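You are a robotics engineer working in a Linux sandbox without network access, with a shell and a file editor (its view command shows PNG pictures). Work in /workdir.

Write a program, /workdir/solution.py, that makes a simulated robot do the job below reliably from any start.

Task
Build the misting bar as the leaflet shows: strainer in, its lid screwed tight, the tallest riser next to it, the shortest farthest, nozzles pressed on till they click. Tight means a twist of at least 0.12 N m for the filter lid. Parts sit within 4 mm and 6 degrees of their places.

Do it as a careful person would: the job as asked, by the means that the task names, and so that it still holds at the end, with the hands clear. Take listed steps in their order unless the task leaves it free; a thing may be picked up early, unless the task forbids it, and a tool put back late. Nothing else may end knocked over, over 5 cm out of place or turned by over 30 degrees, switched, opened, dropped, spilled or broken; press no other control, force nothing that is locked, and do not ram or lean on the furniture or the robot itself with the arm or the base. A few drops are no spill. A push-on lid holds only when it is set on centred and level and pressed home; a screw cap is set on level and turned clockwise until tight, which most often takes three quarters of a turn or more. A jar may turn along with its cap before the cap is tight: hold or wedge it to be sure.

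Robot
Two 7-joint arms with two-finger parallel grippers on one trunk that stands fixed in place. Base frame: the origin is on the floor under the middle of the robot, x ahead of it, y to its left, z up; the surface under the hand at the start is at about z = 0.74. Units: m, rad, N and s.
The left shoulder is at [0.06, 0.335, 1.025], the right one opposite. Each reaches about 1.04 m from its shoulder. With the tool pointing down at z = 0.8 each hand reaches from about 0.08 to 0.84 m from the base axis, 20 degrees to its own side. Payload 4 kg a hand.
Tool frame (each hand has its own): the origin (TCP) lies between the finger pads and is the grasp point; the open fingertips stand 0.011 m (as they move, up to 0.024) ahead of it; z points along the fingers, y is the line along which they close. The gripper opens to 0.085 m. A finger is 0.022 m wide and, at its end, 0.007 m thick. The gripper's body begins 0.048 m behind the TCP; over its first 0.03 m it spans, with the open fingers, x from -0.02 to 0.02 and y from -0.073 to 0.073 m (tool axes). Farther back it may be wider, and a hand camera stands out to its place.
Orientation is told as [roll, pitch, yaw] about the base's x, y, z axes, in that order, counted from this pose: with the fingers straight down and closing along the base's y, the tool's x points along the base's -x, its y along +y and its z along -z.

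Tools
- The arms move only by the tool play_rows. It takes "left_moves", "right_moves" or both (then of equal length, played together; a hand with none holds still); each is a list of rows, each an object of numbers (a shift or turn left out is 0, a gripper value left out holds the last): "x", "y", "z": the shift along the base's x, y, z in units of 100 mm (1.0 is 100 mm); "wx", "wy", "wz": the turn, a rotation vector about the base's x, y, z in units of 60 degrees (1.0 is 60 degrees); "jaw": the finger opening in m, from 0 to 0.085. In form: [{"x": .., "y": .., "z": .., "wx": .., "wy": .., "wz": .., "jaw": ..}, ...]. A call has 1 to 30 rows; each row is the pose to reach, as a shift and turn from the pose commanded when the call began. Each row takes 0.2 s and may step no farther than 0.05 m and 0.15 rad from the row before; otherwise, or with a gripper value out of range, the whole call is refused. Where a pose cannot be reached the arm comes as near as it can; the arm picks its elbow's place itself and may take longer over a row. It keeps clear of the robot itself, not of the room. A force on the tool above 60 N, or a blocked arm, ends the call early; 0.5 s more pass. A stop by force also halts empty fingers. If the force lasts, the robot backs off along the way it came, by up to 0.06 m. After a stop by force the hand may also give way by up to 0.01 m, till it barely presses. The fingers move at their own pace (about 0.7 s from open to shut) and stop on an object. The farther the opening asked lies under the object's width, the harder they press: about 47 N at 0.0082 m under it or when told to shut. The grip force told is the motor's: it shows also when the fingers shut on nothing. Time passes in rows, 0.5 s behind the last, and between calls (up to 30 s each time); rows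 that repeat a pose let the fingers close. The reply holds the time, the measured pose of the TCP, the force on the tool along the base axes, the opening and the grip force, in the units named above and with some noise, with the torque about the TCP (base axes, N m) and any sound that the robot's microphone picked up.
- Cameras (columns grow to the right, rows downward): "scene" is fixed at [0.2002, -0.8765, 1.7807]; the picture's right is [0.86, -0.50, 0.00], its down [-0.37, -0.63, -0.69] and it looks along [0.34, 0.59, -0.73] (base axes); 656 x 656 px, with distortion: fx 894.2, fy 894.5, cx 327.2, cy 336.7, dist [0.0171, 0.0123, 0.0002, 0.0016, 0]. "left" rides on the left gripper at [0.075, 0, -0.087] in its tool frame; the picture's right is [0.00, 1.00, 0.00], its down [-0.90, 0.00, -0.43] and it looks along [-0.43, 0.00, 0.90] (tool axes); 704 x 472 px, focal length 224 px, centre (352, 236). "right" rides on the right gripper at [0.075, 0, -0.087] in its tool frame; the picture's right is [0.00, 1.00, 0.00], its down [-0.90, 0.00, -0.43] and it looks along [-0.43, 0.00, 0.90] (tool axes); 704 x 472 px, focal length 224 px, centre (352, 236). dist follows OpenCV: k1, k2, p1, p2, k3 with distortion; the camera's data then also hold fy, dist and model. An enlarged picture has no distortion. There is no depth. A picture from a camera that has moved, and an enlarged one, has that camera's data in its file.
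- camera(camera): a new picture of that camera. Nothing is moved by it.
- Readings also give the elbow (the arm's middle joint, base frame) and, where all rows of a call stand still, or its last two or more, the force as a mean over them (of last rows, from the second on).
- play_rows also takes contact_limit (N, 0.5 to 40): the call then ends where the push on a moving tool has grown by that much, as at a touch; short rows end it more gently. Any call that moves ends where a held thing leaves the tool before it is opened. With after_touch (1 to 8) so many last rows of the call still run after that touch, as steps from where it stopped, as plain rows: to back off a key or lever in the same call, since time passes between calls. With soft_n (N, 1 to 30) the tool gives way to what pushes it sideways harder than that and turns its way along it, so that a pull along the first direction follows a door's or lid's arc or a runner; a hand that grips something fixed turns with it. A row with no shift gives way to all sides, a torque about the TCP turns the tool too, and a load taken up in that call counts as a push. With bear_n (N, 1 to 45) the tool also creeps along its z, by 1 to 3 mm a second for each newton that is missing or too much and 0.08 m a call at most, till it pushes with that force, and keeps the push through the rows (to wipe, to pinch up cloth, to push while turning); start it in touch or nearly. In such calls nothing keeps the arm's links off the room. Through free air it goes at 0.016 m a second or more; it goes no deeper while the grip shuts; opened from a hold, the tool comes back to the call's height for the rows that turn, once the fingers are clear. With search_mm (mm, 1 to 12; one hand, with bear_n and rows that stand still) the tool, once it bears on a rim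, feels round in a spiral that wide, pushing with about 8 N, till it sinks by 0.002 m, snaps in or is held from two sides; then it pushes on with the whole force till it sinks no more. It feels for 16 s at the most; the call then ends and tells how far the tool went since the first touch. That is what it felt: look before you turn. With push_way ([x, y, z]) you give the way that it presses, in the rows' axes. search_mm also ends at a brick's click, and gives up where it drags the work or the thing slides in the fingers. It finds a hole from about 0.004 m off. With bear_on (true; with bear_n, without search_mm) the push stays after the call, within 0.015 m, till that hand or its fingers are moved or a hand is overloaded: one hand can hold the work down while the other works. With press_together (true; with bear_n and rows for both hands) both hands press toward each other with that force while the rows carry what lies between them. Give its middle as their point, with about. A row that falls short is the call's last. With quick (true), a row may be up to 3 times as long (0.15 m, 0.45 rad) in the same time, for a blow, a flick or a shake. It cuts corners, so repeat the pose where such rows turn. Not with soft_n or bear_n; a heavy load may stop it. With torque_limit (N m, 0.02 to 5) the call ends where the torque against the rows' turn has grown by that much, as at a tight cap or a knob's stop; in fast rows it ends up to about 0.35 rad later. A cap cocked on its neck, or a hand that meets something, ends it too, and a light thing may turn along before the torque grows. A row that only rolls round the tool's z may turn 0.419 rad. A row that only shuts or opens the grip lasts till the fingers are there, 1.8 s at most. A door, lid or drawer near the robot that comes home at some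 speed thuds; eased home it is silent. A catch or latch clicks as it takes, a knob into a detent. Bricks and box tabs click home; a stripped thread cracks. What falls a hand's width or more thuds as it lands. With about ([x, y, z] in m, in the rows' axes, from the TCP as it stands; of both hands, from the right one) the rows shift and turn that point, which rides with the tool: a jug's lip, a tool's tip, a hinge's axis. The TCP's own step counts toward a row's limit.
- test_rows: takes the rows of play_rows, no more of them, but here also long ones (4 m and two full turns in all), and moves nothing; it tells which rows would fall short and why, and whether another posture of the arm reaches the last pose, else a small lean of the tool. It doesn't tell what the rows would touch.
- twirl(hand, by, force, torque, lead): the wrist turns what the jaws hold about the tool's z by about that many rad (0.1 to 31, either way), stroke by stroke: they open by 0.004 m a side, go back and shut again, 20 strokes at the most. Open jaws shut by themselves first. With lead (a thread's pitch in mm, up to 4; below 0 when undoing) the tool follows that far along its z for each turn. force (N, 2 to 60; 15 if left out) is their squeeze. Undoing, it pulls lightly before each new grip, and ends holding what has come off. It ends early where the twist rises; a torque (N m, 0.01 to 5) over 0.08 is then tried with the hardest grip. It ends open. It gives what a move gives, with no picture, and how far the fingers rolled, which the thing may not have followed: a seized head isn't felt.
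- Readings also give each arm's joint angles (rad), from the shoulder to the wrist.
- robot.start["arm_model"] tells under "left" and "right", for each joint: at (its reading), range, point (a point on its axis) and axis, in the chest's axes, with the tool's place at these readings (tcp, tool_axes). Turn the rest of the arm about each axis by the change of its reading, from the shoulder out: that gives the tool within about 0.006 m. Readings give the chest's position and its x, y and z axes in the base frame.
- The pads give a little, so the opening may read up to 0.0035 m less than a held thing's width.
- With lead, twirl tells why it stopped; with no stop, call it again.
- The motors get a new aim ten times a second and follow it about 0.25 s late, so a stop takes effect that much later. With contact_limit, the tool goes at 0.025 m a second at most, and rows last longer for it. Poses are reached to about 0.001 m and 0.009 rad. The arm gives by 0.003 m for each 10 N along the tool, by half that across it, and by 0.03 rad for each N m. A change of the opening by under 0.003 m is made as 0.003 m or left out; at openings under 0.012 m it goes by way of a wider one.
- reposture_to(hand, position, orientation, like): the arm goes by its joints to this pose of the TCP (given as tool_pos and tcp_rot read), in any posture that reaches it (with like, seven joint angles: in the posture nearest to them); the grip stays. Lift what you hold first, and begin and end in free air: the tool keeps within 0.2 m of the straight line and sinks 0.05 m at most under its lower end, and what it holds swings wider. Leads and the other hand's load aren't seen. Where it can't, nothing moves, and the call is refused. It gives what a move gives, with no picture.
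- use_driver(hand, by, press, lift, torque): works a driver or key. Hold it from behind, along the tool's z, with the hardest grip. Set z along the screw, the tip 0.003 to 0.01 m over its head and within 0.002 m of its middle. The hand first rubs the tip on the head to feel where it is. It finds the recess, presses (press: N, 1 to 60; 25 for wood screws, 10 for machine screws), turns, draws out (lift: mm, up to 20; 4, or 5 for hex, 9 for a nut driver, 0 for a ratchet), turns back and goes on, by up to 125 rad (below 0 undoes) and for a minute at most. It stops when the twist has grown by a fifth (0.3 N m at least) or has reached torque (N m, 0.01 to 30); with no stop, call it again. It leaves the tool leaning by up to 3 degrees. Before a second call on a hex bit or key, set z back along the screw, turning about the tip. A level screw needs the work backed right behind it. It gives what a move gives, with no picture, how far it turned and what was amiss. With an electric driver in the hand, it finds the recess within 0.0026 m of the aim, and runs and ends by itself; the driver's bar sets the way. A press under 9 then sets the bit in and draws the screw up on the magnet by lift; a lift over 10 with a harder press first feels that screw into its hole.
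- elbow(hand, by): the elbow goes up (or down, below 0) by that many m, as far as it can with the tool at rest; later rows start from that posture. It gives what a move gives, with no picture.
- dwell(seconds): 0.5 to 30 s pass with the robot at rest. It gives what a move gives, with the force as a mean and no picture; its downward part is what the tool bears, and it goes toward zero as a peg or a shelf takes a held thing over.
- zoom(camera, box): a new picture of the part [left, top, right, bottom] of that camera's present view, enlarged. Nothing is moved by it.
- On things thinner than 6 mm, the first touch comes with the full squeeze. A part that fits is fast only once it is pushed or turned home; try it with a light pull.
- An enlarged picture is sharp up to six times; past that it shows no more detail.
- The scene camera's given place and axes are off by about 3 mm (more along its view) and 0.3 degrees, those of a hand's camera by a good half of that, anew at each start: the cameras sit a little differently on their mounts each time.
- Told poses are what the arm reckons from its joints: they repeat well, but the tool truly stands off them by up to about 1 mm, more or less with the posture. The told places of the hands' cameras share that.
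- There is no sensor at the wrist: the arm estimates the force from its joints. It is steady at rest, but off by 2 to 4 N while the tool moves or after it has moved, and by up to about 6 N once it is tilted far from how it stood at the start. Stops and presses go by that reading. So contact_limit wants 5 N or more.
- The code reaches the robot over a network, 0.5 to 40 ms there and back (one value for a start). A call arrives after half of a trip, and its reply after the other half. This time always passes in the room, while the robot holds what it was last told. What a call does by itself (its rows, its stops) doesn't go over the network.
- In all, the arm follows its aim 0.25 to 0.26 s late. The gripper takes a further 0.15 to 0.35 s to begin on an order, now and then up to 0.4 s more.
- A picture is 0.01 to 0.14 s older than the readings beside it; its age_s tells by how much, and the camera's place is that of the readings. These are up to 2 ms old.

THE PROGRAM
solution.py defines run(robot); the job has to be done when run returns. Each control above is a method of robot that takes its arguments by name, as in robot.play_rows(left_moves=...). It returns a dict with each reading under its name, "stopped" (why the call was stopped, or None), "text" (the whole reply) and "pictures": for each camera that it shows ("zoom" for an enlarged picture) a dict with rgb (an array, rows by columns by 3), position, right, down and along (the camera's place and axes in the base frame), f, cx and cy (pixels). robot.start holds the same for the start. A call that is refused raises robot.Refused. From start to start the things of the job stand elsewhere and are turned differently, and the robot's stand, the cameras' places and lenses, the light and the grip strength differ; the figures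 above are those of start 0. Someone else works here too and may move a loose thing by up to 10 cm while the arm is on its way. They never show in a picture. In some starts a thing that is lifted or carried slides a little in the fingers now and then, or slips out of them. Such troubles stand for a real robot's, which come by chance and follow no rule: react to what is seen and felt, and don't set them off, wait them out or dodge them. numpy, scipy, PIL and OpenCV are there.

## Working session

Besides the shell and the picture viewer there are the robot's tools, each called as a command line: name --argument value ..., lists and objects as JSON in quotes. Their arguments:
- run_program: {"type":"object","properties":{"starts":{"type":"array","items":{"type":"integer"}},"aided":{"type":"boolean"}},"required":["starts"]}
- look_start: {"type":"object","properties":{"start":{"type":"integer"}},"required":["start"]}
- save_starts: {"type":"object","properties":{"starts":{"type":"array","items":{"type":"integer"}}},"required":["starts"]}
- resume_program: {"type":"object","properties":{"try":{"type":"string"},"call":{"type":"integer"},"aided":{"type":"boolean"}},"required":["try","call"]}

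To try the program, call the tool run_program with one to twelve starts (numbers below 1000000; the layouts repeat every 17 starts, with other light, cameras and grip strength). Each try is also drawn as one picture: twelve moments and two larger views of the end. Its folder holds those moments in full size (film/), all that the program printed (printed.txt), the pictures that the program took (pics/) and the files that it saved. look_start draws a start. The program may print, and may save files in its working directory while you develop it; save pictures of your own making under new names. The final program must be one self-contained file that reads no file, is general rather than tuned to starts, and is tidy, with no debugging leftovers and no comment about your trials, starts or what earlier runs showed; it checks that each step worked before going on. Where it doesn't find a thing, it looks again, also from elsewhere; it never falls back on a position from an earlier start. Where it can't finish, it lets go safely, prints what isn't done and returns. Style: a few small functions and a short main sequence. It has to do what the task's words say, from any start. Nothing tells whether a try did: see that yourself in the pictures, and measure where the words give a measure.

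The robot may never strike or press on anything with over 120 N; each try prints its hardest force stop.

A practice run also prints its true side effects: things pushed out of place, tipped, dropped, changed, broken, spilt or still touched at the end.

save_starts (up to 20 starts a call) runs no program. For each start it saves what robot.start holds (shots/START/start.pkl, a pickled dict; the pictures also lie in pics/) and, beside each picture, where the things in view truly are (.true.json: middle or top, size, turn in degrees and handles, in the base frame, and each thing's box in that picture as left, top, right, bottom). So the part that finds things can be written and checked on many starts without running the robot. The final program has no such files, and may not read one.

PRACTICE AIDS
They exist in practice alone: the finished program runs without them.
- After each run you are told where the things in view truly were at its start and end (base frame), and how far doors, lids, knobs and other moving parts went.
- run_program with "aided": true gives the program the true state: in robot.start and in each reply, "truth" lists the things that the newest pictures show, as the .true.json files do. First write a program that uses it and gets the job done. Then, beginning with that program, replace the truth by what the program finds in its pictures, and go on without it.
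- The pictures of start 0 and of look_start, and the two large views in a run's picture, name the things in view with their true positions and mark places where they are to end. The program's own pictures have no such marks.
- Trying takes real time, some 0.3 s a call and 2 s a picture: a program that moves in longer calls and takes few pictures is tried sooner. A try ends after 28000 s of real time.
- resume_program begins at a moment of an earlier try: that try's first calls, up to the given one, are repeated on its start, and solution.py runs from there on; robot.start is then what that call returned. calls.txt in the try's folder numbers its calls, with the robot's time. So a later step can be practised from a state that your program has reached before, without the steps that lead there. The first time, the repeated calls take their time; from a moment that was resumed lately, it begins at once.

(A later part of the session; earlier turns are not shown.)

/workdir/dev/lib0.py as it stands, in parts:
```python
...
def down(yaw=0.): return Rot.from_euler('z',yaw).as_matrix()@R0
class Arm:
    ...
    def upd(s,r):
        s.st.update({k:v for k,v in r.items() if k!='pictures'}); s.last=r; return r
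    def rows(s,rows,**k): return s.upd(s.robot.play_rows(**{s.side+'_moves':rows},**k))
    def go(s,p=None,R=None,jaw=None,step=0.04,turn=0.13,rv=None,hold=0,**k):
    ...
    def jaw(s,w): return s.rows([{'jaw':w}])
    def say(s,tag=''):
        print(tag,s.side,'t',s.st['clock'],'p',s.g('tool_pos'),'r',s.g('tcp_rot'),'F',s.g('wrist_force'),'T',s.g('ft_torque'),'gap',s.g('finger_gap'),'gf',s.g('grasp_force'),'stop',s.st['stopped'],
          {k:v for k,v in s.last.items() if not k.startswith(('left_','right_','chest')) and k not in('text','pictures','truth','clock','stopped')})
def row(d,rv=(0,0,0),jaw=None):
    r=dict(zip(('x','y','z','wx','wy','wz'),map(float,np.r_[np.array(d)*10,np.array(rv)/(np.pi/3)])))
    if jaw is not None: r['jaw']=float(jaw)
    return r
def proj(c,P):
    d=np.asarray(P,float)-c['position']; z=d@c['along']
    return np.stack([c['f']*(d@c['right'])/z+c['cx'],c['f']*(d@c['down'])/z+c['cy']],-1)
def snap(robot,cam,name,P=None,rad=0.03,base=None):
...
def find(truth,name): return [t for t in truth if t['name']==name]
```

View /tmp/a.png

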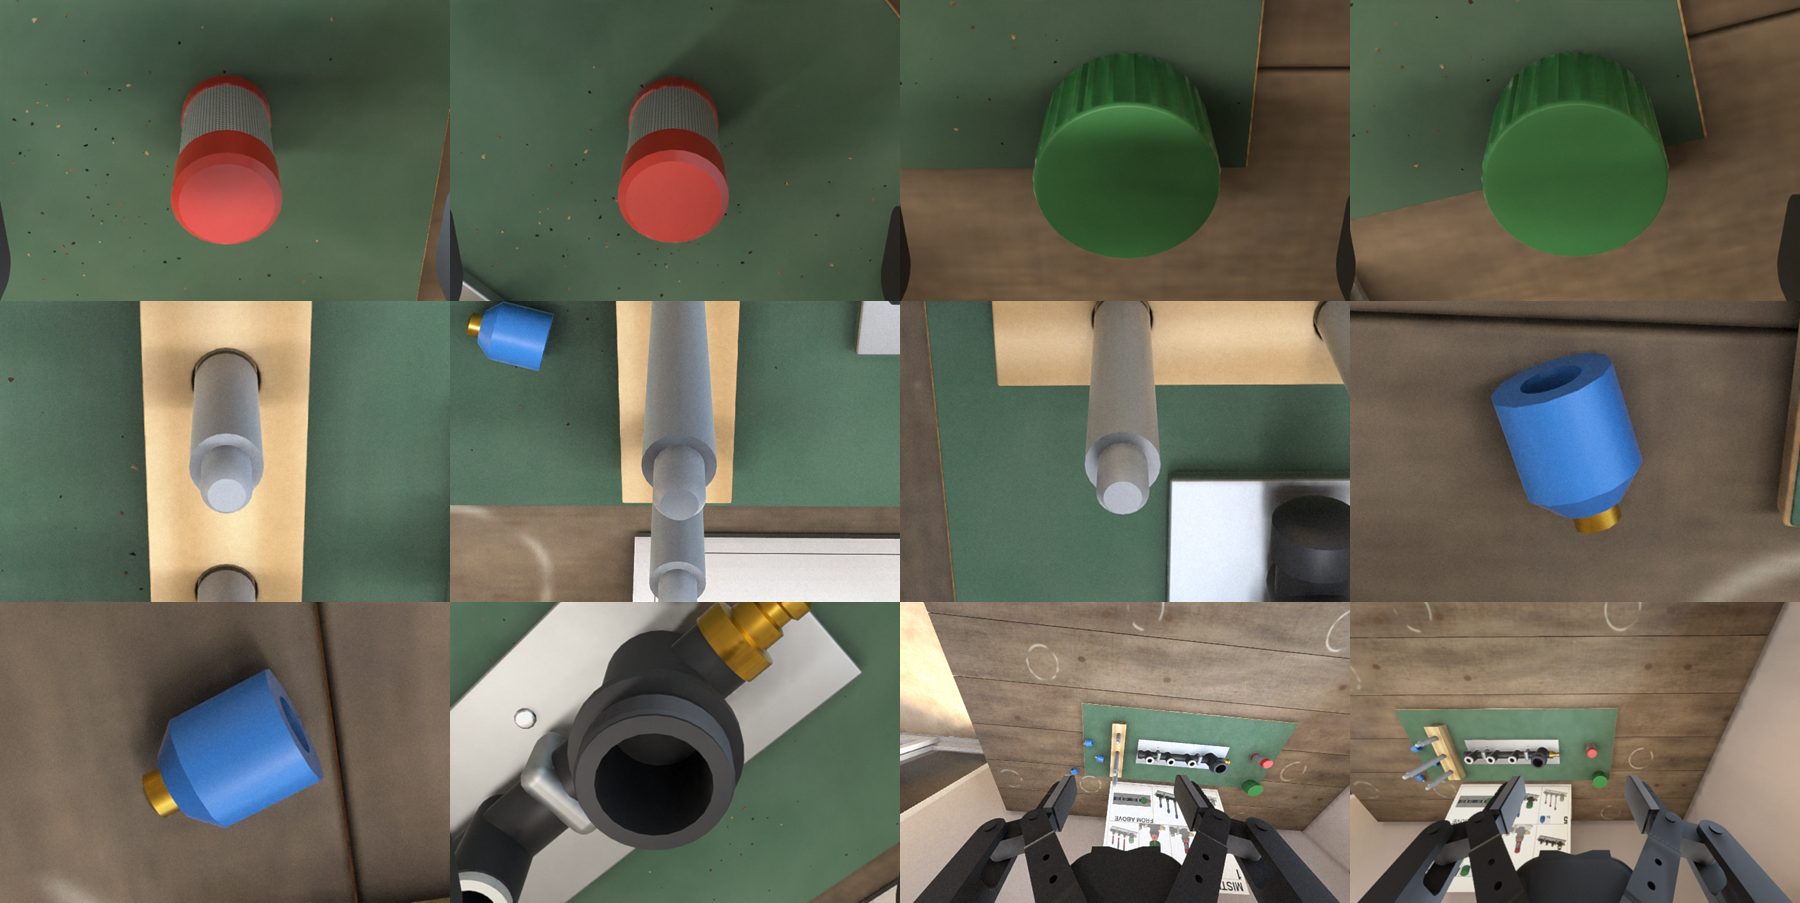

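```bash
cd /workdir; cat > dev/fit0.py <<'EOF'
import numpy as np, cv2, pickle
from scipy.optimize import least_squares
def unit(v): v=np.asarray(v,float); return v/np.linalg.norm(v,axis=-1,keepdims=True)
def proj(c,P):
    d=np.asarray(P,float)-c['position']; z=d@c['along']
    return np.stack([c['f']*(d@c['right'])/z+c['cx'],c['f']*(d@c['down'])/z+c['cy']],-1)
def onplane(c,uv,z):
    uv=np.asarray(uv,float)
    d=c['along']+((uv[...,0:1]-c['cx'])*c['right']+(uv[...,1:2]-c['cy'])*c['down'])/c['f']
    return c['position']+d*(z-c['position'][2])/d[...,2:3]
def contour(prof,base,axis,eye,n=48):
    prof=np.array(prof,float)
    H=(eye-base)@axis; e1=eye-base-H*axis; D=np.linalg.norm(e1); e1/=D; B=np.array([e1,np.cross(axis,e1),axis])
    P=[];T=[];I=[]
    t=(np.arange(n)+.5)*2*np.pi/n
    for i,(r,z) in enumerate(prof):
        if r>0: P.append(np.c_[r*np.cos(t),r*np.sin(t),0*t+z]); T.append(np.c_[-np.sin(t),np.cos(t),0*t]); I.append(np.c_[0*t+i,0*t+i,0*t,t])
    for i,((r1,z1),(r2,z2)) in enumerate(zip(prof[:-1],prof[1:])):
        if z2<=z1: continue
        c=(r1+(r2-r1)/(z2-z1)*(H-z1))/D
        if abs(c)<1:
            m=int((z2-z1)/0.0015)+1; s=(np.arange(m)+.5)/m; r=r1+s*(r2-r1)
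            for a in (np.arccos(c),-np.arccos(c)):
                P.append(np.c_[r*np.cos(a),r*np.sin(a),z1+s*(z2-z1)]); T.append(np.tile([(r2-r1)*np.cos(a),(r2-r1)*np.sin(a),z2-z1],(m,1))); I.append(np.c_[0*s+i,0*s+i+1,s,0*s+a])
    P=np.vstack(P);T=unit(np.vstack(T));I=np.vstack(I)
    z0=prof[:,1].min()-.001
    occ=np.zeros((int((prof[:,1].max()-z0)*1e4)+12,400),np.uint8)
    cv2.fillPoly(occ,[np.round((prof-[0,z0])*1e4).astype(np.int32)],1); occ=cv2.erode(occ,np.ones((3,3),np.uint8))
    Q=P[:,None]+unit([D,0,H]-P)[:,None]*np.geomspace(3e-4,.08,40)[:,None]
    hid=occ[np.clip((Q[...,2]-z0)*1e4+.5,0,len(occ)-1).astype(int),np.clip(np.hypot(Q[...,0],Q[...,1])*1e4+.5,0,399).astype(int)].any(1)
    return base+P[~hid]@B,T[~hid]@B,I[~hid],B
def draw(c,prof,base,axis,im=None,S=2):
    if im is None: im=cv2.resize(c['rgb'],None,fx=S,fy=S,interpolation=cv2.INTER_CUBIC)
    P,T,I,B=contour(prof,np.array(base,float),unit(axis),c['position'])
    for u in proj(c,P): cv2.circle(im,(int(u[0]*S),int(u[1]*S)),1,(255,255,0),-1)
    return im
def edges(c,P,T,W,sig):
    im=cv2.GaussianBlur(np.sqrt(c['rgb'].astype(np.float32)),(0,0),sig)
    u=proj(c,P); t=unit(proj(c,P+1e-4*T)-u); n=np.c_[t[:,1],-t[:,0]]
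    s=np.arange(-W-1,W+1.01,.5); xy=(u[:,None]+n[:,None]*s[:,None]-.5).astype(np.float32)
    v=cv2.remap(im,xy[...,0],xy[...,1],cv2.INTER_LINEAR,borderMode=cv2.BORDER_REPLICATE)
    g=np.linalg.norm(v[:,2:]-v[:,:-2],axis=-1); s=s[1:-1]
    pk=(g[:,1:-1]>=g[:,2:])&(g[:,1:-1]>g[:,:-2])
    k=np.argmax(pk*g[:,1:-1]*np.exp(-(s[1:-1]/W)**2*1.5),1)+1; i=np.arange(len(k))
    a,b,d=g[i,k-1],g[i,k],g[i,k+1]
    off=s[k]+.25*(a-d)/np.minimum(a-2*b+d,-1e-6)
    h,w=im.shape[:2]
    wt=np.clip(b*sig/.4,0,1)*pk.any(1)*(u[:,0]>2)&1 if 0 else np.clip(b*sig/.4,0,1)*pk.any(1)*((u>2)&(u<[w-2,h-2])).all(1)
    return u+n*np.clip(off,-W,W)[:,None],n,wt
def calib(views,proff,dims,base,free=None,axis=(0,0,1),freeaxis=False,sched=(14,10,8,6,4,4,3,3),pv=0.001,zfix=None):
    """joint fit of dims (mm), base, per-view camera shift"""
    x=np.r_[np.array(dims,float),np.array(base)*1e3,np.zeros(2),np.zeros(3*len(views))]; nd=len(dims); x0=x.copy()
    axis=unit(axis); u1=unit(np.cross(axis,[.3,.2,1.01] if abs(axis[2])<.9 else [0,1,0])); u2=np.cross(axis,u1)
    def un(x): return np.array(proff(*x[:nd]),float)/1e3,x[nd:nd+3]/1e3,unit(axis+(x[nd+3]*u1+x[nd+4]*u2)/50),x[nd+5:].reshape(-1,3)/1e3
    for W in sched:
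        pr,b,a,sh=un(x); obs=[]
        for c,s in zip(views,sh):
            P,T,I,B=contour(pr,b+s,a,c['position']); obs.append((I,B)+edges(c,P,T,W,max(1,W/5)))
        def res(x):
            pr,b,a,sh=un(x); out=[]
            for c,s,(I,B,q,n,w) in zip(views,sh,obs):
                rz=pr[I[:,0].astype(int)]*(1-I[:,2:3])+pr[I[:,1].astype(int)]*I[:,2:3]
                e1=unit(B[0]-a*(B[0]@a)); e2=np.cross(a,e1)
                P=b+s+(rz[:,0]*np.cos(I[:,3]))[:,None]*e1+(rz[:,0]*np.sin(I[:,3]))[:,None]*e2+rz[:,1:]*a
                out.append(((proj(c,P)-q)*n).sum(1)*w)
            return np.r_[np.concatenate(out),sh.ravel()/pv*.7,(x[:nd]-x0[:nd])*np.where(np.array(free if free is not None else [1]*nd)>0,.1,100),x[nd+3:nd+5]*(0.01 if freeaxis else 1000)]
        x=least_squares(res,x,loss='soft_l1',f_scale=W/6).x
    pr,b,a,sh=un(x)
    print('dims',x[:nd].round(2),'base',(b*1e3).round(2),'axis',a.round(3),'\n shifts',(sh*1e3).round(2).tolist(),'rms',np.median(abs(res(x))).round(2))
    return [draw(c,pr,b+s,a) for c,s in zip(views,sh)]
EOF
cat > dev/c1.py <<'EOF'
import sys; sys.path.insert(0,'/workdir/dev')
from fit0 import *
from PIL import Image
D='/workdir/runs/004_start13/'
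ld=lambda n: pickle.load(open(D+n+'.pkl','rb'))
out=[]
def crop(im):
    h,w=im.shape[:2]; return cv2.resize(im[:,w//2-h//2:w//2+h//2],(600,600),interpolation=cv2.INTER_AREA)
print('strainer'); out+=calib([ld(f'str{i}') for i in range(4)],lambda r0,h0,r1,h1,r2,h2,r3,H:[(0,0),(r0,0),(r0,h0),(r1,h0),(r1,h1),(r2,h1),(r2,h2),(r3,H),(0,H)],[14,5,13,38,14.5,50,12.5,52],[.664,.252,.752],free=[1,1,1,1,1,1,1,0])[:1]
print('lid'); out+=calib([ld(f'lid{i}') for i in range(3)],lambda r0,h,r1,H:[(0,0),(r0,0),(r0,h),(r1,H),(0,H)],[25.2,33,24.5,34],[.783,.287,.752],free=[1,1,1,0])[:1]
for k,(x,top) in enumerate([(.62,.838),(.68,.898),(.74,.868)]):
    print('riser'); out+=calib([ld(f'ris{k}_{i}') for i in range(3)],lambda r0,h,r1,h1,r2:[(0,-50),(r0,-50),(r0,-h),(r1,-h),(r1,-h1),(r2,0),(0,0)],[7.5,12,5,1.5,3.5],[x,-.217,top],free=[0,1,1,1,1])[:k==2]
ring=lambda ro,ri,h:[(0,-30),(ro,-30),(ro,-h),(ro,0),(ri,0),(ri,-h),(ri,-25),(0,-25)]
print('port b'); out+=calib([ld(f'portb{i}') for i in range(1,4)],ring,[11.5,7.8,2],[.68,-.04,.814],sched=(20,14,10,8,6,4,4,3,3))[:1]
print('bowl'); out+=calib([ld(f'bowl{i}') for i in range(4)],lambda rc,h1,h2,ro,ri:[(0,-h2),(rc,-h2),(rc,-h1),(ro,-h1),(ro,0),(ri,0),(ri,-h1),(0,-h1)],[25,13,17,21.5,15.3],[.68,.1,.827],sched=(20,14,10,8,6,4,4,3,3))[1:2]
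print('nozzle'); out+=calib([ld(f'noz{i}') for i in range(3)],lambda ri,r0,h0,r1,h1,r2,H:[(0,12),(ri,12),(ri,0),(r0,0),(r0,h0),(r1,h1),(r2,h1),(r2,H),(0,H)],[5.3,10.5,18,5.5,23,4,28],[.775,-.372,.7505],axis=[.94,.34,0],freeaxis=True,free=[1,1,1,1,1,1,0],sched=(24,20,14,10,8,6,4,4,3,3))[1:2]
out=[crop(i) for i in out]
Image.fromarray(np.vstack([np.hstack(out[:3]),np.hstack(out[3:6])])).save('/tmp/a.png')
EOF
python3 dev/c1.py
```

```text
strainer
dims [15.06  6.27 14.35 37.35 15.07 49.48 13.03 52.  ] base [666.94 250.84 749.16] axis [-0.  0.  1.] 
 shifts [[0.59, 1.43, -0.02], [-0.65, -1.48, -0.07], [-0.6, -1.51, -0.09], [0.67, 1.57, 0.18]] rms 0.28
lid
dims [27.92 33.21 27.34 34.  ] base [790.68 286.81 741.24] axis [-0. -0.  1.] 
 shifts [[0.3, 0.37, 0.23], [-0.17, -1.74, -0.16], [-0.11, 0.38, -0.06]] rms 0.32
riser
dims [ 6.54 10.77  4.38  2.08  3.24] base [ 611.08 -216.95  859.33] axis [-0.  0.  1.] 
 shifts [[-0.42, 0.4, -0.03], [9.51, -10.14, 0.14], [-0.4, 0.43, -0.11]] rms 0.27
riser
dims [ 6.81 10.89  4.56  1.86  3.29] base [ 674.41 -216.6   907.49] axis [-0.  0.  1.] 
 shifts [[-0.55, 0.42, -0.15], [5.97, -7.01, 0.12], [-0.3, 0.4, 0.02]] rms 0.25
riser
dims [ 6.98 11.15  4.7   2.09  3.36] base [ 736.66 -216.76  876.64] axis [-0.  0.  1.] 
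 shifts [[-0.49, 0.5, -0.02], [3.81, -4.75, 0.19], [-0.32, 0.33, -0.17]] rms 0.26
port b
dims [12.21  7.13  0.03] base [680.1  -39.77 811.42] axis [0. 0. 1.] 
 shifts [[-0.75, 5.54, -10.84], [0.35, -0.6, 1.26], [0.21, -0.27, 0.09]] rms 0.22
bowl
dims [25.55 13.91 14.09 20.29 15.24] base [678.34 100.59 831.6 ] axis [-0.  0.  1.] 
 shifts [[0.3, -0.1, -0.77], [-0.61, 0.16, 1.7], [-0.64, 0.38, 0.94], [1.85, -0.48, -4.03]] rms 0.17
nozzle
dims [ 5.47 10.7  18.66  6.26 23.78  4.22 28.  ] base [ 779.67 -372.12  741.65] axis [0.941 0.34  0.001] 
 shifts [[0.38, -0.68, -0.15], [-3.4, 3.98, 0.09], [0.42, -0.22, 0.05]] rms 0.3
```

View /tmp/a.png

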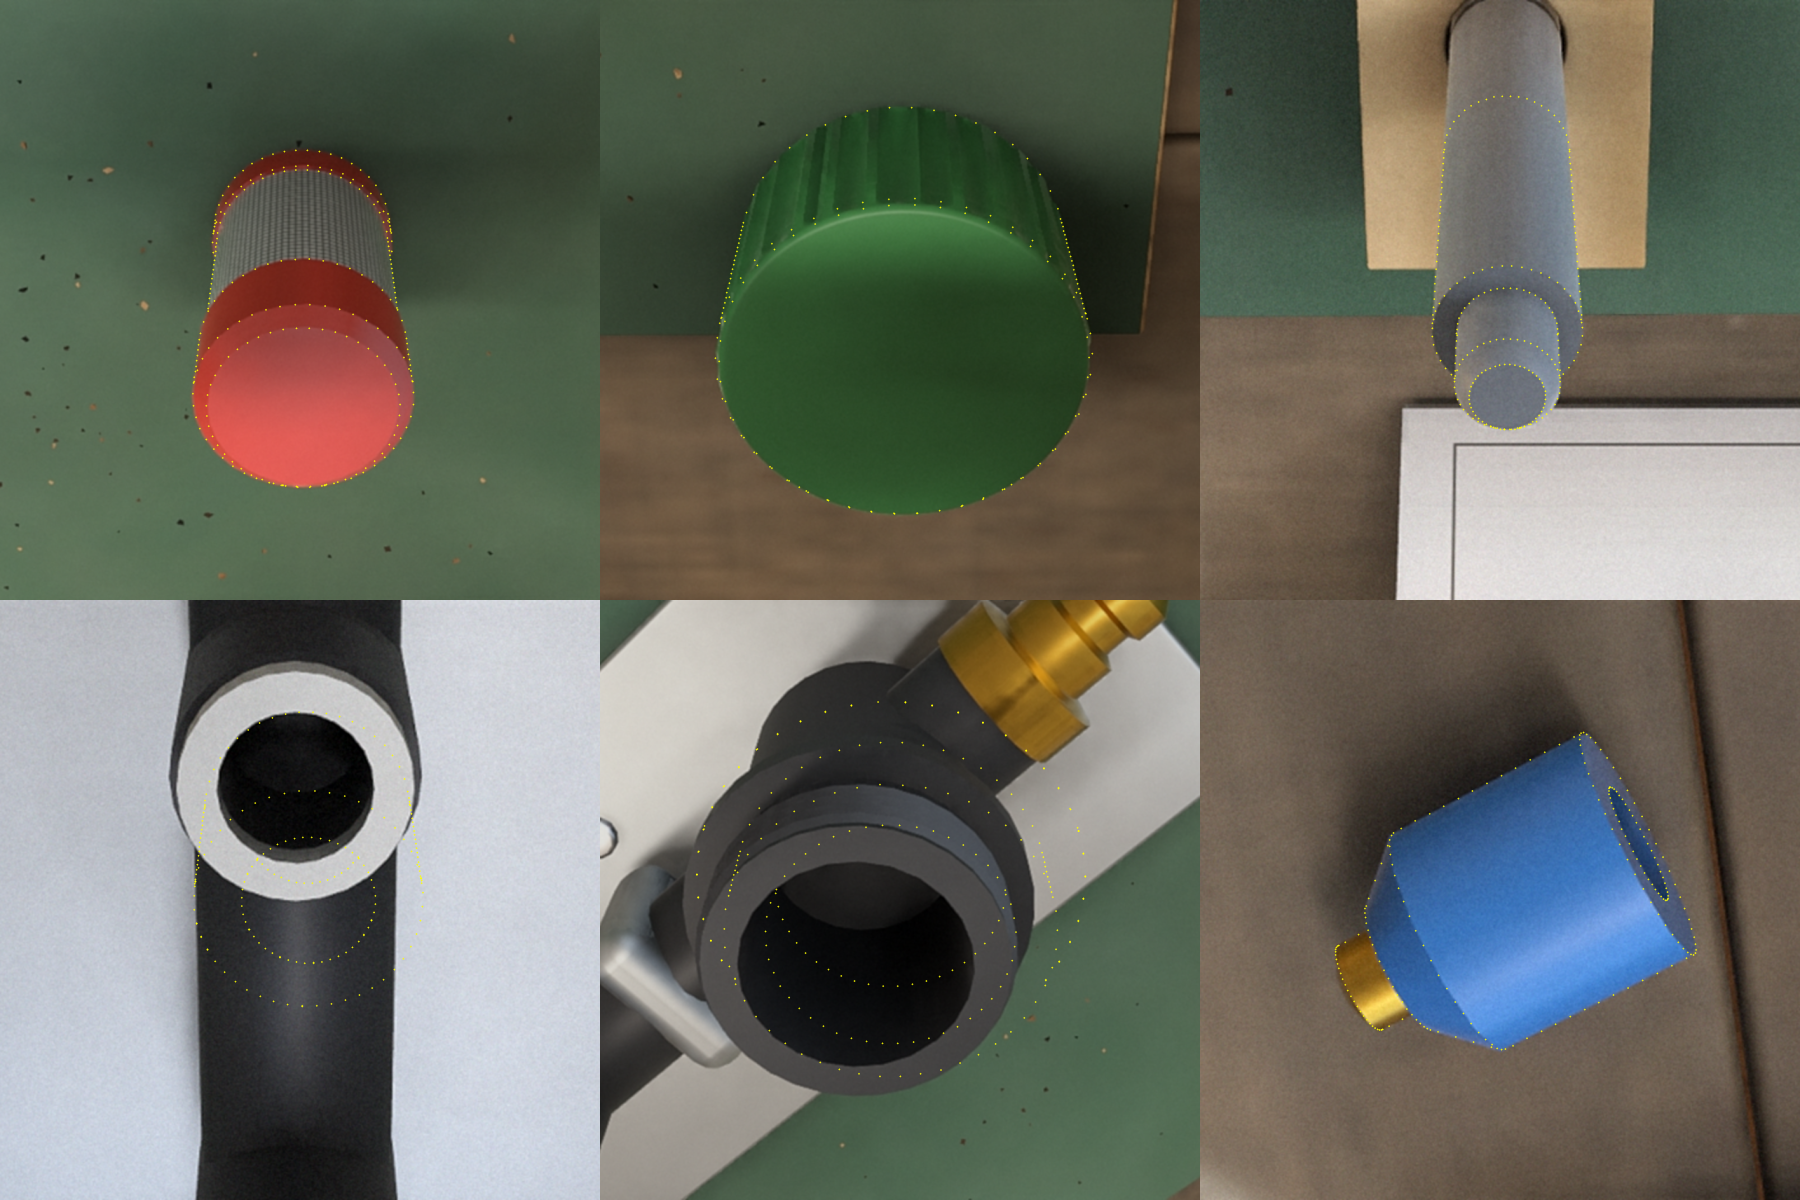

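```bash
cd /workdir; cat > dev/c2.py <<'EOF'
import sys; sys.path.insert(0,'/workdir/dev')
from fit0 import *
from PIL import Image
D='/workdir/runs/004_start13/'
ld=lambda n: pickle.load(open(D+n+'.pkl','rb'))
def rect(c,ctr,z,half=0.03,res=0.0001):
    g=np.arange(-half,half,res); X,Y=np.meshgrid(g,g,indexing='ij')
    u=proj(c,np.stack([ctr[0]-X,ctr[1]-Y,0*X+z],-1)).astype(np.float32)-.5
    im=cv2.remap(c['rgb'],u[...,0],u[...,1],cv2.INTER_LINEAR)
    im=(255*(im/255.)**.6).astype(np.uint8)
    for k in range(0,600,50): im[k,::4]=(255,0,0); im[::4,k]=(255,0,0)
    return im
a=[rect(ld(f'portb{i}'),(.68,-.04),.812) for i in (1,2,3)]
b=[rect(ld(f'bowl{i}'),(.68,.1),.827) for i in (0,1)]+[rect(ld('porta0'),(.68,.02),.812)]
Image.fromarray(np.vstack([np.hstack(a),np.hstack(b)])).resize((1350,900)).save('/tmp/a.png')
for n in ['portb1','portb2','portb3','bowl0','bowl1','porta0']: print(n,ld(n)['position'])
EOF
python3 dev/c2.py
```

```text
portb1 [ 0.6805 -0.1159  1.018 ]
portb2 [ 0.756  -0.0402  1.0172]
portb3 [ 0.6062 -0.0572  1.0167]
bowl0 [0.6036 0.1003 0.9676]
bowl1 [0.6228 0.1521 0.9671]
porta0 [0.6047 0.0208 0.9586]
```

View /tmp/a.png

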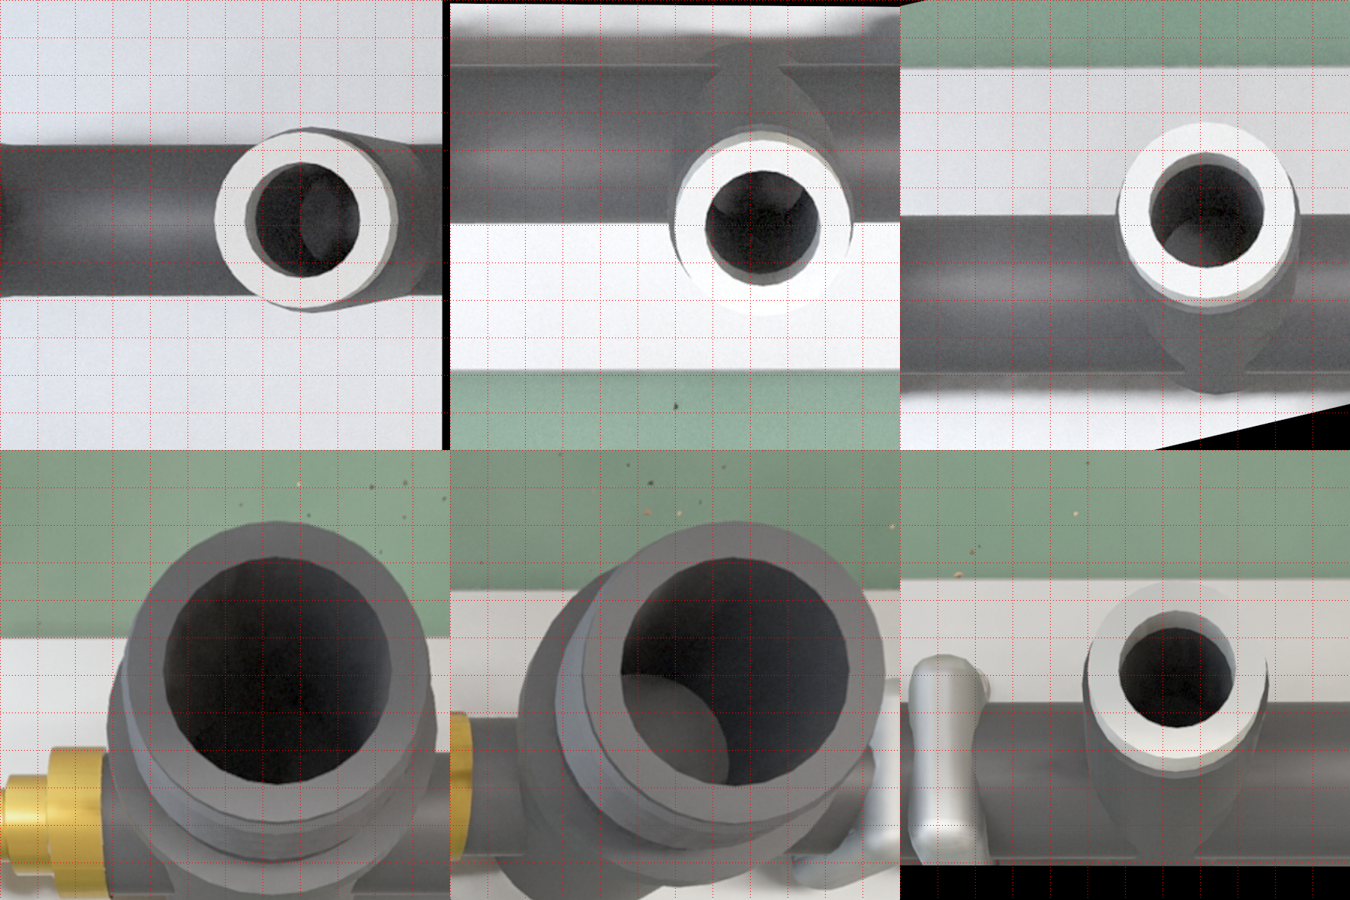

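```bash
cd /workdir; cat > dev/c3.py <<'EOF'
import sys; sys.path.insert(0,'/workdir/dev')
from fit0 import *
from PIL import Image
D='/workdir/runs/004_start13/'
ld=lambda n: pickle.load(open(D+n+'.pkl','rb'))
out=[]
def crop(im):
    h,w=im.shape[:2]; return cv2.resize(im[:,w//2-h//2:w//2+h//2],(450,450),interpolation=cv2.INTER_AREA)
ring=lambda ro,ri,h:[(ri,-h),(ro,-h),(ro,0),(ri,0),(ri,-h)]
S=(10,8,6,4,4,3,3)
print('port b'); out+=calib([ld(f'portb{i}') for i in range(1,4)],ring,[11.7,7.7,3],[.6808,-.0512,.811],sched=S)[:1]
print('port a'); out+=calib([ld(f'porta0')],ring,[11.7,7.7,3],[.6808,.013,.812],sched=S)[:1]
print('port c'); out+=calib([ld(f'portc0')],ring,[11.7,7.7,3],[.6808,-.115,.812],sched=S)[:1]
print('bowl'); out+=calib([ld(f'bowl{i}') for i in range(4)],lambda rc,h1,h2,ro,ri:[(ri,-h2),(rc,-h2),(rc,-h1),(ro,-h1),(ro,0),(ri,0),(ri,-h2)],[24,13,17,20.2,15.1],[.6805,.0925,.827],sched=S)[1:2]
Image.fromarray(np.hstack([crop(i) for i in out])).save('/tmp/a.png')
c=ld('overL'); 
im=c['rgb']; 
for n in ['overL','overR']:
    c=ld(n); g=np.arange(0.40,1.0,0.001); h=np.arange(0.55,-0.55,-0.001); X,Y=np.meshgrid(g[::-1],h,indexing='ij')
    u=proj(c,np.stack([X,Y,0*X+.745],-1)).astype(np.float32)-.5
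    im=cv2.remap(c['rgb'],u[...,0],u[...,1],cv2.INTER_CUBIC); im[::50,::4]=(255,0,0); im[::4,::50]=(255,0,0)
    Image.fromarray(im).save(f'/tmp/{n}.png')
EOF
python3 dev/c3.py; python3 -c "
from PIL import Image
a=Image.open('/tmp/a.png'); b=Image.open('/tmp/overR.png')
W=Image.new('RGB',(1800,1050)); W.paste(a,(0,0)); W.paste(b,(0,450)); W.save('/tmp/a.png')"
```

```text
port b
dims [11.74  7.23  0.3 ] base [680.78 -51.24 812.58] axis [-0.  0.  1.] 
 shifts [[-0.08, -0.05, 0.04], [0.05, -0.26, -0.09], [0.03, 0.32, 0.05]] rms 0.68
port a
dims [11.49  7.53  3.94] base [678.4   13.35 816.67] axis [ 0. -0.  1.] 
 shifts [[-0.0, 0.0, 0.0]] rms 0.18
port c
dims [11.49  7.55  3.91] base [ 680.74 -115.99  815.67] axis [0. 0. 1.] 
 shifts [[-0.0, -0.0, 0.0]] rms 0.16
bowl
dims [24.08 15.31 15.46 19.66 14.87] base [679.31  93.34 829.78] axis [0. 0. 1.] 
 shifts [[-0.06, -0.16, -0.35], [-0.11, 0.05, 0.29], [-0.05, 0.01, 0.02], [0.23, 0.09, 0.03]] rms 0.24
```

View /tmp/a.png

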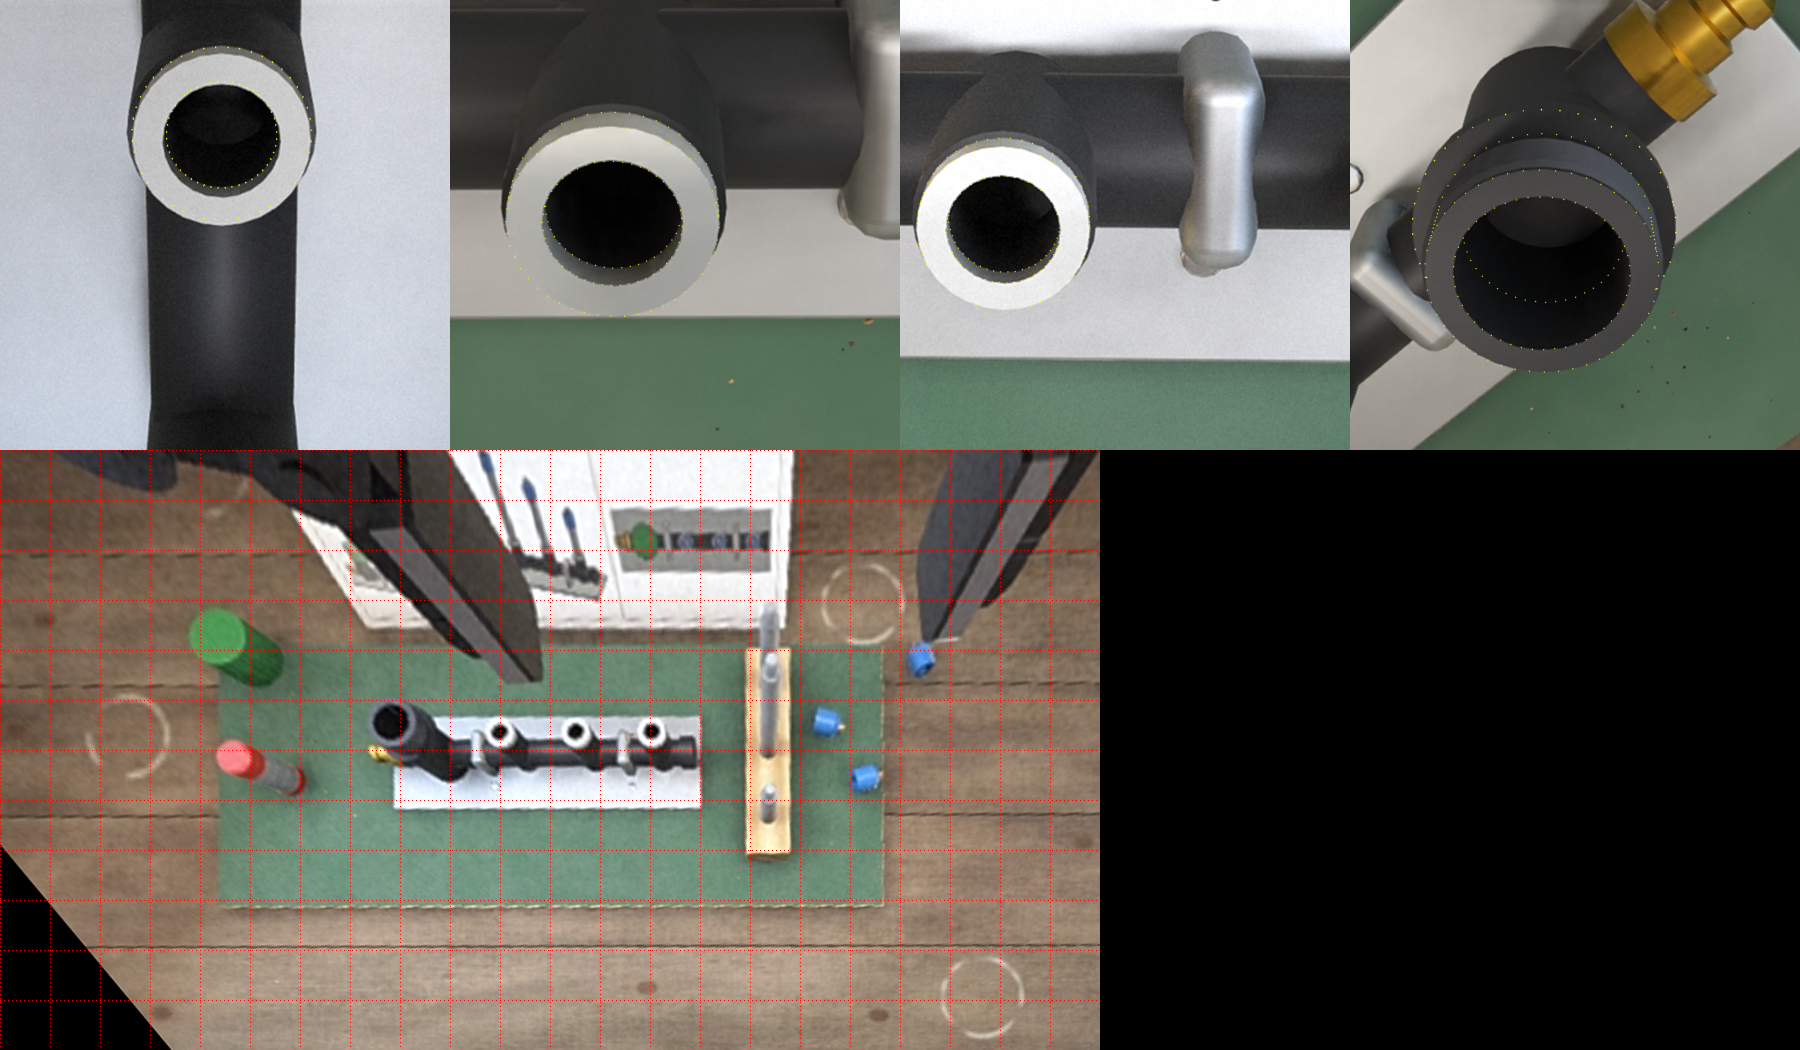

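```bash
cd /workdir
cat > dev/e3.py <<'EOF'
def truth(robot,cam='left'):
    r=robot.camera(camera=cam); return r['truth']
def show(robot,name,cam='left'):
    print('   TRUE',[(t['centre'],t['yaw'],t['tilt'],t['foot_top_z']) for t in find(truth(robot,cam),name)])
def run(robot):
    st=dict(robot.start); L=Arm(robot,'left',st); Rr=Arm(robot,'right',st)
    T=robot.start['truth']
    m=np.array(find(T,'mist manifold')[0]['centre'])
    print(robot.test_rows(left_moves=[row([0.1,0,-0.1],[0,0,-1.5])]))
    print(robot.test_rows(left_moves=[row([0.1,0,-0.1],[0,0,1.5])]))
    print(robot.test_rows(left_moves=[row([0.5,0,-0.1],[0,0,0])]))
    s=np.array(find(T,'strainer')[0]['centre']); top=s[2]+0.026
    L.go([s[0],s[1],0.88],down(0),jaw=0.05); L.go([s[0],s[1],top+0.013],down(0)); L.say('pre')
    L.jaw(0.026); L.say('grip'); show(robot,'strainer'); 
    p=L.p; L.go([s[0],s[1],0.91]); L.say('lift'); show(robot,'strainer'); snap(robot,'left','s_hand',L.p+[0,0,-0.035],0.04)
    b=np.array([m[0],m[1]+0.0935,0.827])
    L.go(b+[0,0,0.065+0.015],down(0)); L.go(b+[0,0,0.065+0.003],down(0)); L.say('over'); show(robot,'strainer'); snap(robot,'left','s_over',L.p+[0,0,-0.045],0.045)
    L.go(b+[0,0,0.02],step=0.005,contact_limit=6); L.say('in'); show(robot,'strainer')
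    r=L.rows([{}]*5,bear_n=10,search_mm=4); L.say('search'); print(r['text'][-400:]); show(robot,'strainer')
    L.jaw(0.05); L.go(L.p+[0,0,0.05]); L.say('rel'); show(robot,'strainer'); snap(robot,'left','s_done',b,0.04)
    s=np.array(find(T,'filter lid')[0]['centre']); top=s[2]+0.017
    L.go([s[0]-0.02,s[1],0.87],down(0),jaw=0.075); L.go([s[0],s[1],0.83],down(0));  L.go([s[0],s[1],top-0.002],down(0)); L.say('pre')
    L.jaw(0.04); L.say('grip'); show(robot,'filter lid')
    L.go([s[0]-0.01,s[1],0.82]); L.go([s[0]-0.04,s[1]-0.05,0.89]); L.say('lift'); show(robot,'filter lid'); snap(robot,'left','l_hand',L.p+[0,0,-0.02],0.05)
    L.go(b+[0,0,0.06],down(1.0));L.go(b+[0,0,0.05],down(1.0)); L.say('over'); show(robot,'filter lid')
    L.go(b+[0,0,0.01],step=0.005,contact_limit=6); L.say('on'); show(robot,'filter lid'); snap(robot,'left','l_on',L.p+[0,0,-0.02],0.05)
    r=L.rows([{}]*5,bear_n=8); L.say('bear'); show(robot,'filter lid')
    for i in range(3):
        r=L.upd(robot.twirl(hand='left',by=3.0,force=25,torque=0.2,lead=3)); L.say('twirl'); print(r['text'][-400:]); show(robot,'filter lid'); show(robot,'mist manifold')
    L.jaw(0.08); L.go(L.p+[0,0,0.06]); snap(robot,'left','l_done',b,0.05)
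EOF
cat dev/lib0.py dev/e3.py > solution.py
```

```text
(no output)
```

run_program --starts '[13]' --aided true

```text
start 13: the program ran to its end; ended at 120 s after 57 calls; force stops 0; side effects: none; picture: runs/005_start13/film.png
truly, at the start (base frame, m): strainer middle [0.664, 0.252, 0.778], turned -169.0 degrees; tall riser middle [0.68, -0.217, 0.827], turned -90.0 degrees; medium riser middle [0.74, -0.217, 0.812], turned -90.0 degrees; short riser middle [0.62, -0.217, 0.797], turned -90.0 degrees; filter lid middle [0.783, 0.287, 0.769], turned -124.0 degrees; mist nozzle middle [0.663, -0.314, 0.762], turned -73.0 degrees; mist nozzle middle [0.714, -0.277, 0.762], turned -105.0 degrees; mist nozzle middle [0.788, -0.368, 0.75], turned -70.0 degrees; mist manifold middle [0.68, 0.0, 0.789], turned -90.0 degrees
truly, at the end (base frame, m): tall riser middle [0.68, -0.217, 0.827], turned -90.0 degrees; medium riser middle [0.74, -0.217, 0.812], turned -90.0 degrees; short riser middle [0.62, -0.217, 0.797], turned -90.0 degrees; filter lid middle [0.676, 0.092, 0.834], turned 129.0 degrees; mist nozzle middle [0.661, -0.314, 0.762], turned -164.0 degrees; mist nozzle middle [0.712, -0.276, 0.762], turned 164.0 degrees; mist nozzle middle [0.788, -0.368, 0.75], turned -70.0 degrees; mist manifold middle [0.678, -0.001, 0.789], turned -89.0 degrees; green potting board middle [0.67, -0.002, 0.76], turned -90.0 degrees; misting bar leaflet middle [0.918, -0.025, 0.873], turned -90.0 degrees
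commanded pose now lies on the row's line, as far along as the tool got"}
   TRUE [([0.68, 0.092, 0.844], -67.0, 0, [0.827, 0.861])]
bear left t 36.7 p [0.6804, 0.0928, 0.8589] r [0.0, 0.0, 1.002] F [-2.0, 0.4, 7.7] T [0.17, 0.19, 0.28] gap 0.0508 gf 43.9 stop None {"left joints allow a turn about the tool's z of": [1.571, -5.236]}
   TRUE [([0.68, 0.092, 0.844], -66.0, 0, [0.827, 0.861])]
twirl left t 64.1 p [0.677, 0.0928, 0.8615] r [-0.016, -0.004, 0.017] F [-0.9, -0.6, -1.6] T [-0.06, 0.06, 0.05] gap 0.0756 gf 0.0 stop None {'fingers rolled': 3.002, 'strokes': 4}
_force: [-0.9, 0.1, -0.4]
right_mean force: [-0.81, 0.24, -0.48]
right_ft_torque: [0.11, -0.13, -0.13]
right_finger_gap: 0.0853
right_grasp_force: 0.1
right_joint angles: [-0.791, 0.099, -0.04, 1.696, 0.003, 1.346, -2.393]
right_elbow: [0.0851, -0.3629, 1.4439]
chest position: [-0.0002, 0.0002, 1.0246]
chest axes: [[1.0, 0.0, 0.0], [0.0, 1.0, 0.0], [0.0, 0.0, 1.0]]
fingers rolled: 3.002
strokes: 4
   TRUE [([0.676, 0.092, 0.837], 113.0, 0, [0.82, 0.854])]
   TRUE [([0.677, -0.001, 0.789], -89.0, 0, [0.752, 0.827])]
twirl left t 90.9 p [0.6761, 0.0927, 0.8601] r [-0.007, -0.001, 0.156] F [-0.6, 0.2, -1.7] T [-0.17, 0.03, 0.18] gap 0.0745 gf 0.0 stop None {'fingers rolled': 3.002, 'strokes': 3}
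t_force: [-0.5, 0.4, -0.7]
right_mean force: [-0.71, 0.29, -0.77]
right_ft_torque: [0.05, -0.1, -0.11]
right_finger_gap: 0.0853
right_grasp_force: 0.1
right_joint angles: [-0.791, 0.099, -0.04, 1.696, 0.003, 1.346, -2.393]
right_elbow: [0.0851, -0.3629, 1.4439]
chest position: [-0.0002, 0.0002, 1.0246]
chest axes: [[1.0, 0.0, 0.0], [0.0, 1.0, 0.0], [0.0, 0.0, 1.0]]
fingers rolled: 3.002
strokes: 3
   TRUE [([0.676, 0.092, 0.836], -59.0, 0, [0.819, 0.853])]
   TRUE [([0.678, -0.001, 0.789], -89.0, 0, [0.752, 0.827])]
twirl left t 117.9 p [0.6755, 0.0927, 0.8597] r [-0.005, 0.002, 0.298] F [1.0, 1.0, -1.9] T [-0.16, 0.36, 0.08] gap 0.0745 gf 0.1 stop None {'fingers rolled': 3.002, 'strokes': 3}
ist_force: [-0.6, 0.0, -0.7]
right_mean force: [-0.6, 0.21, -0.71]
right_ft_torque: [0.13, -0.1, -0.1]
right_finger_gap: 0.0853
right_grasp_force: 0.0
right_joint angles: [-0.791, 0.099, -0.04, 1.696, 0.003, 1.346, -2.393]
right_elbow: [0.0851, -0.3629, 1.4439]
chest position: [-0.0002, 0.0002, 1.0246]
chest axes: [[1.0, 0.0, 0.0], [0.0, 1.0, 0.0], [0.0, 0.0, 1.0]]
fingers rolled: 3.002
strokes: 3
   TRUE [([0.676, 0.092, 0.834], 129.0, 0, [0.817, 0.851])]
   TRUE [([0.678, -0.001, 0.789], -89.0, 0, [0.752, 0.827])]
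```

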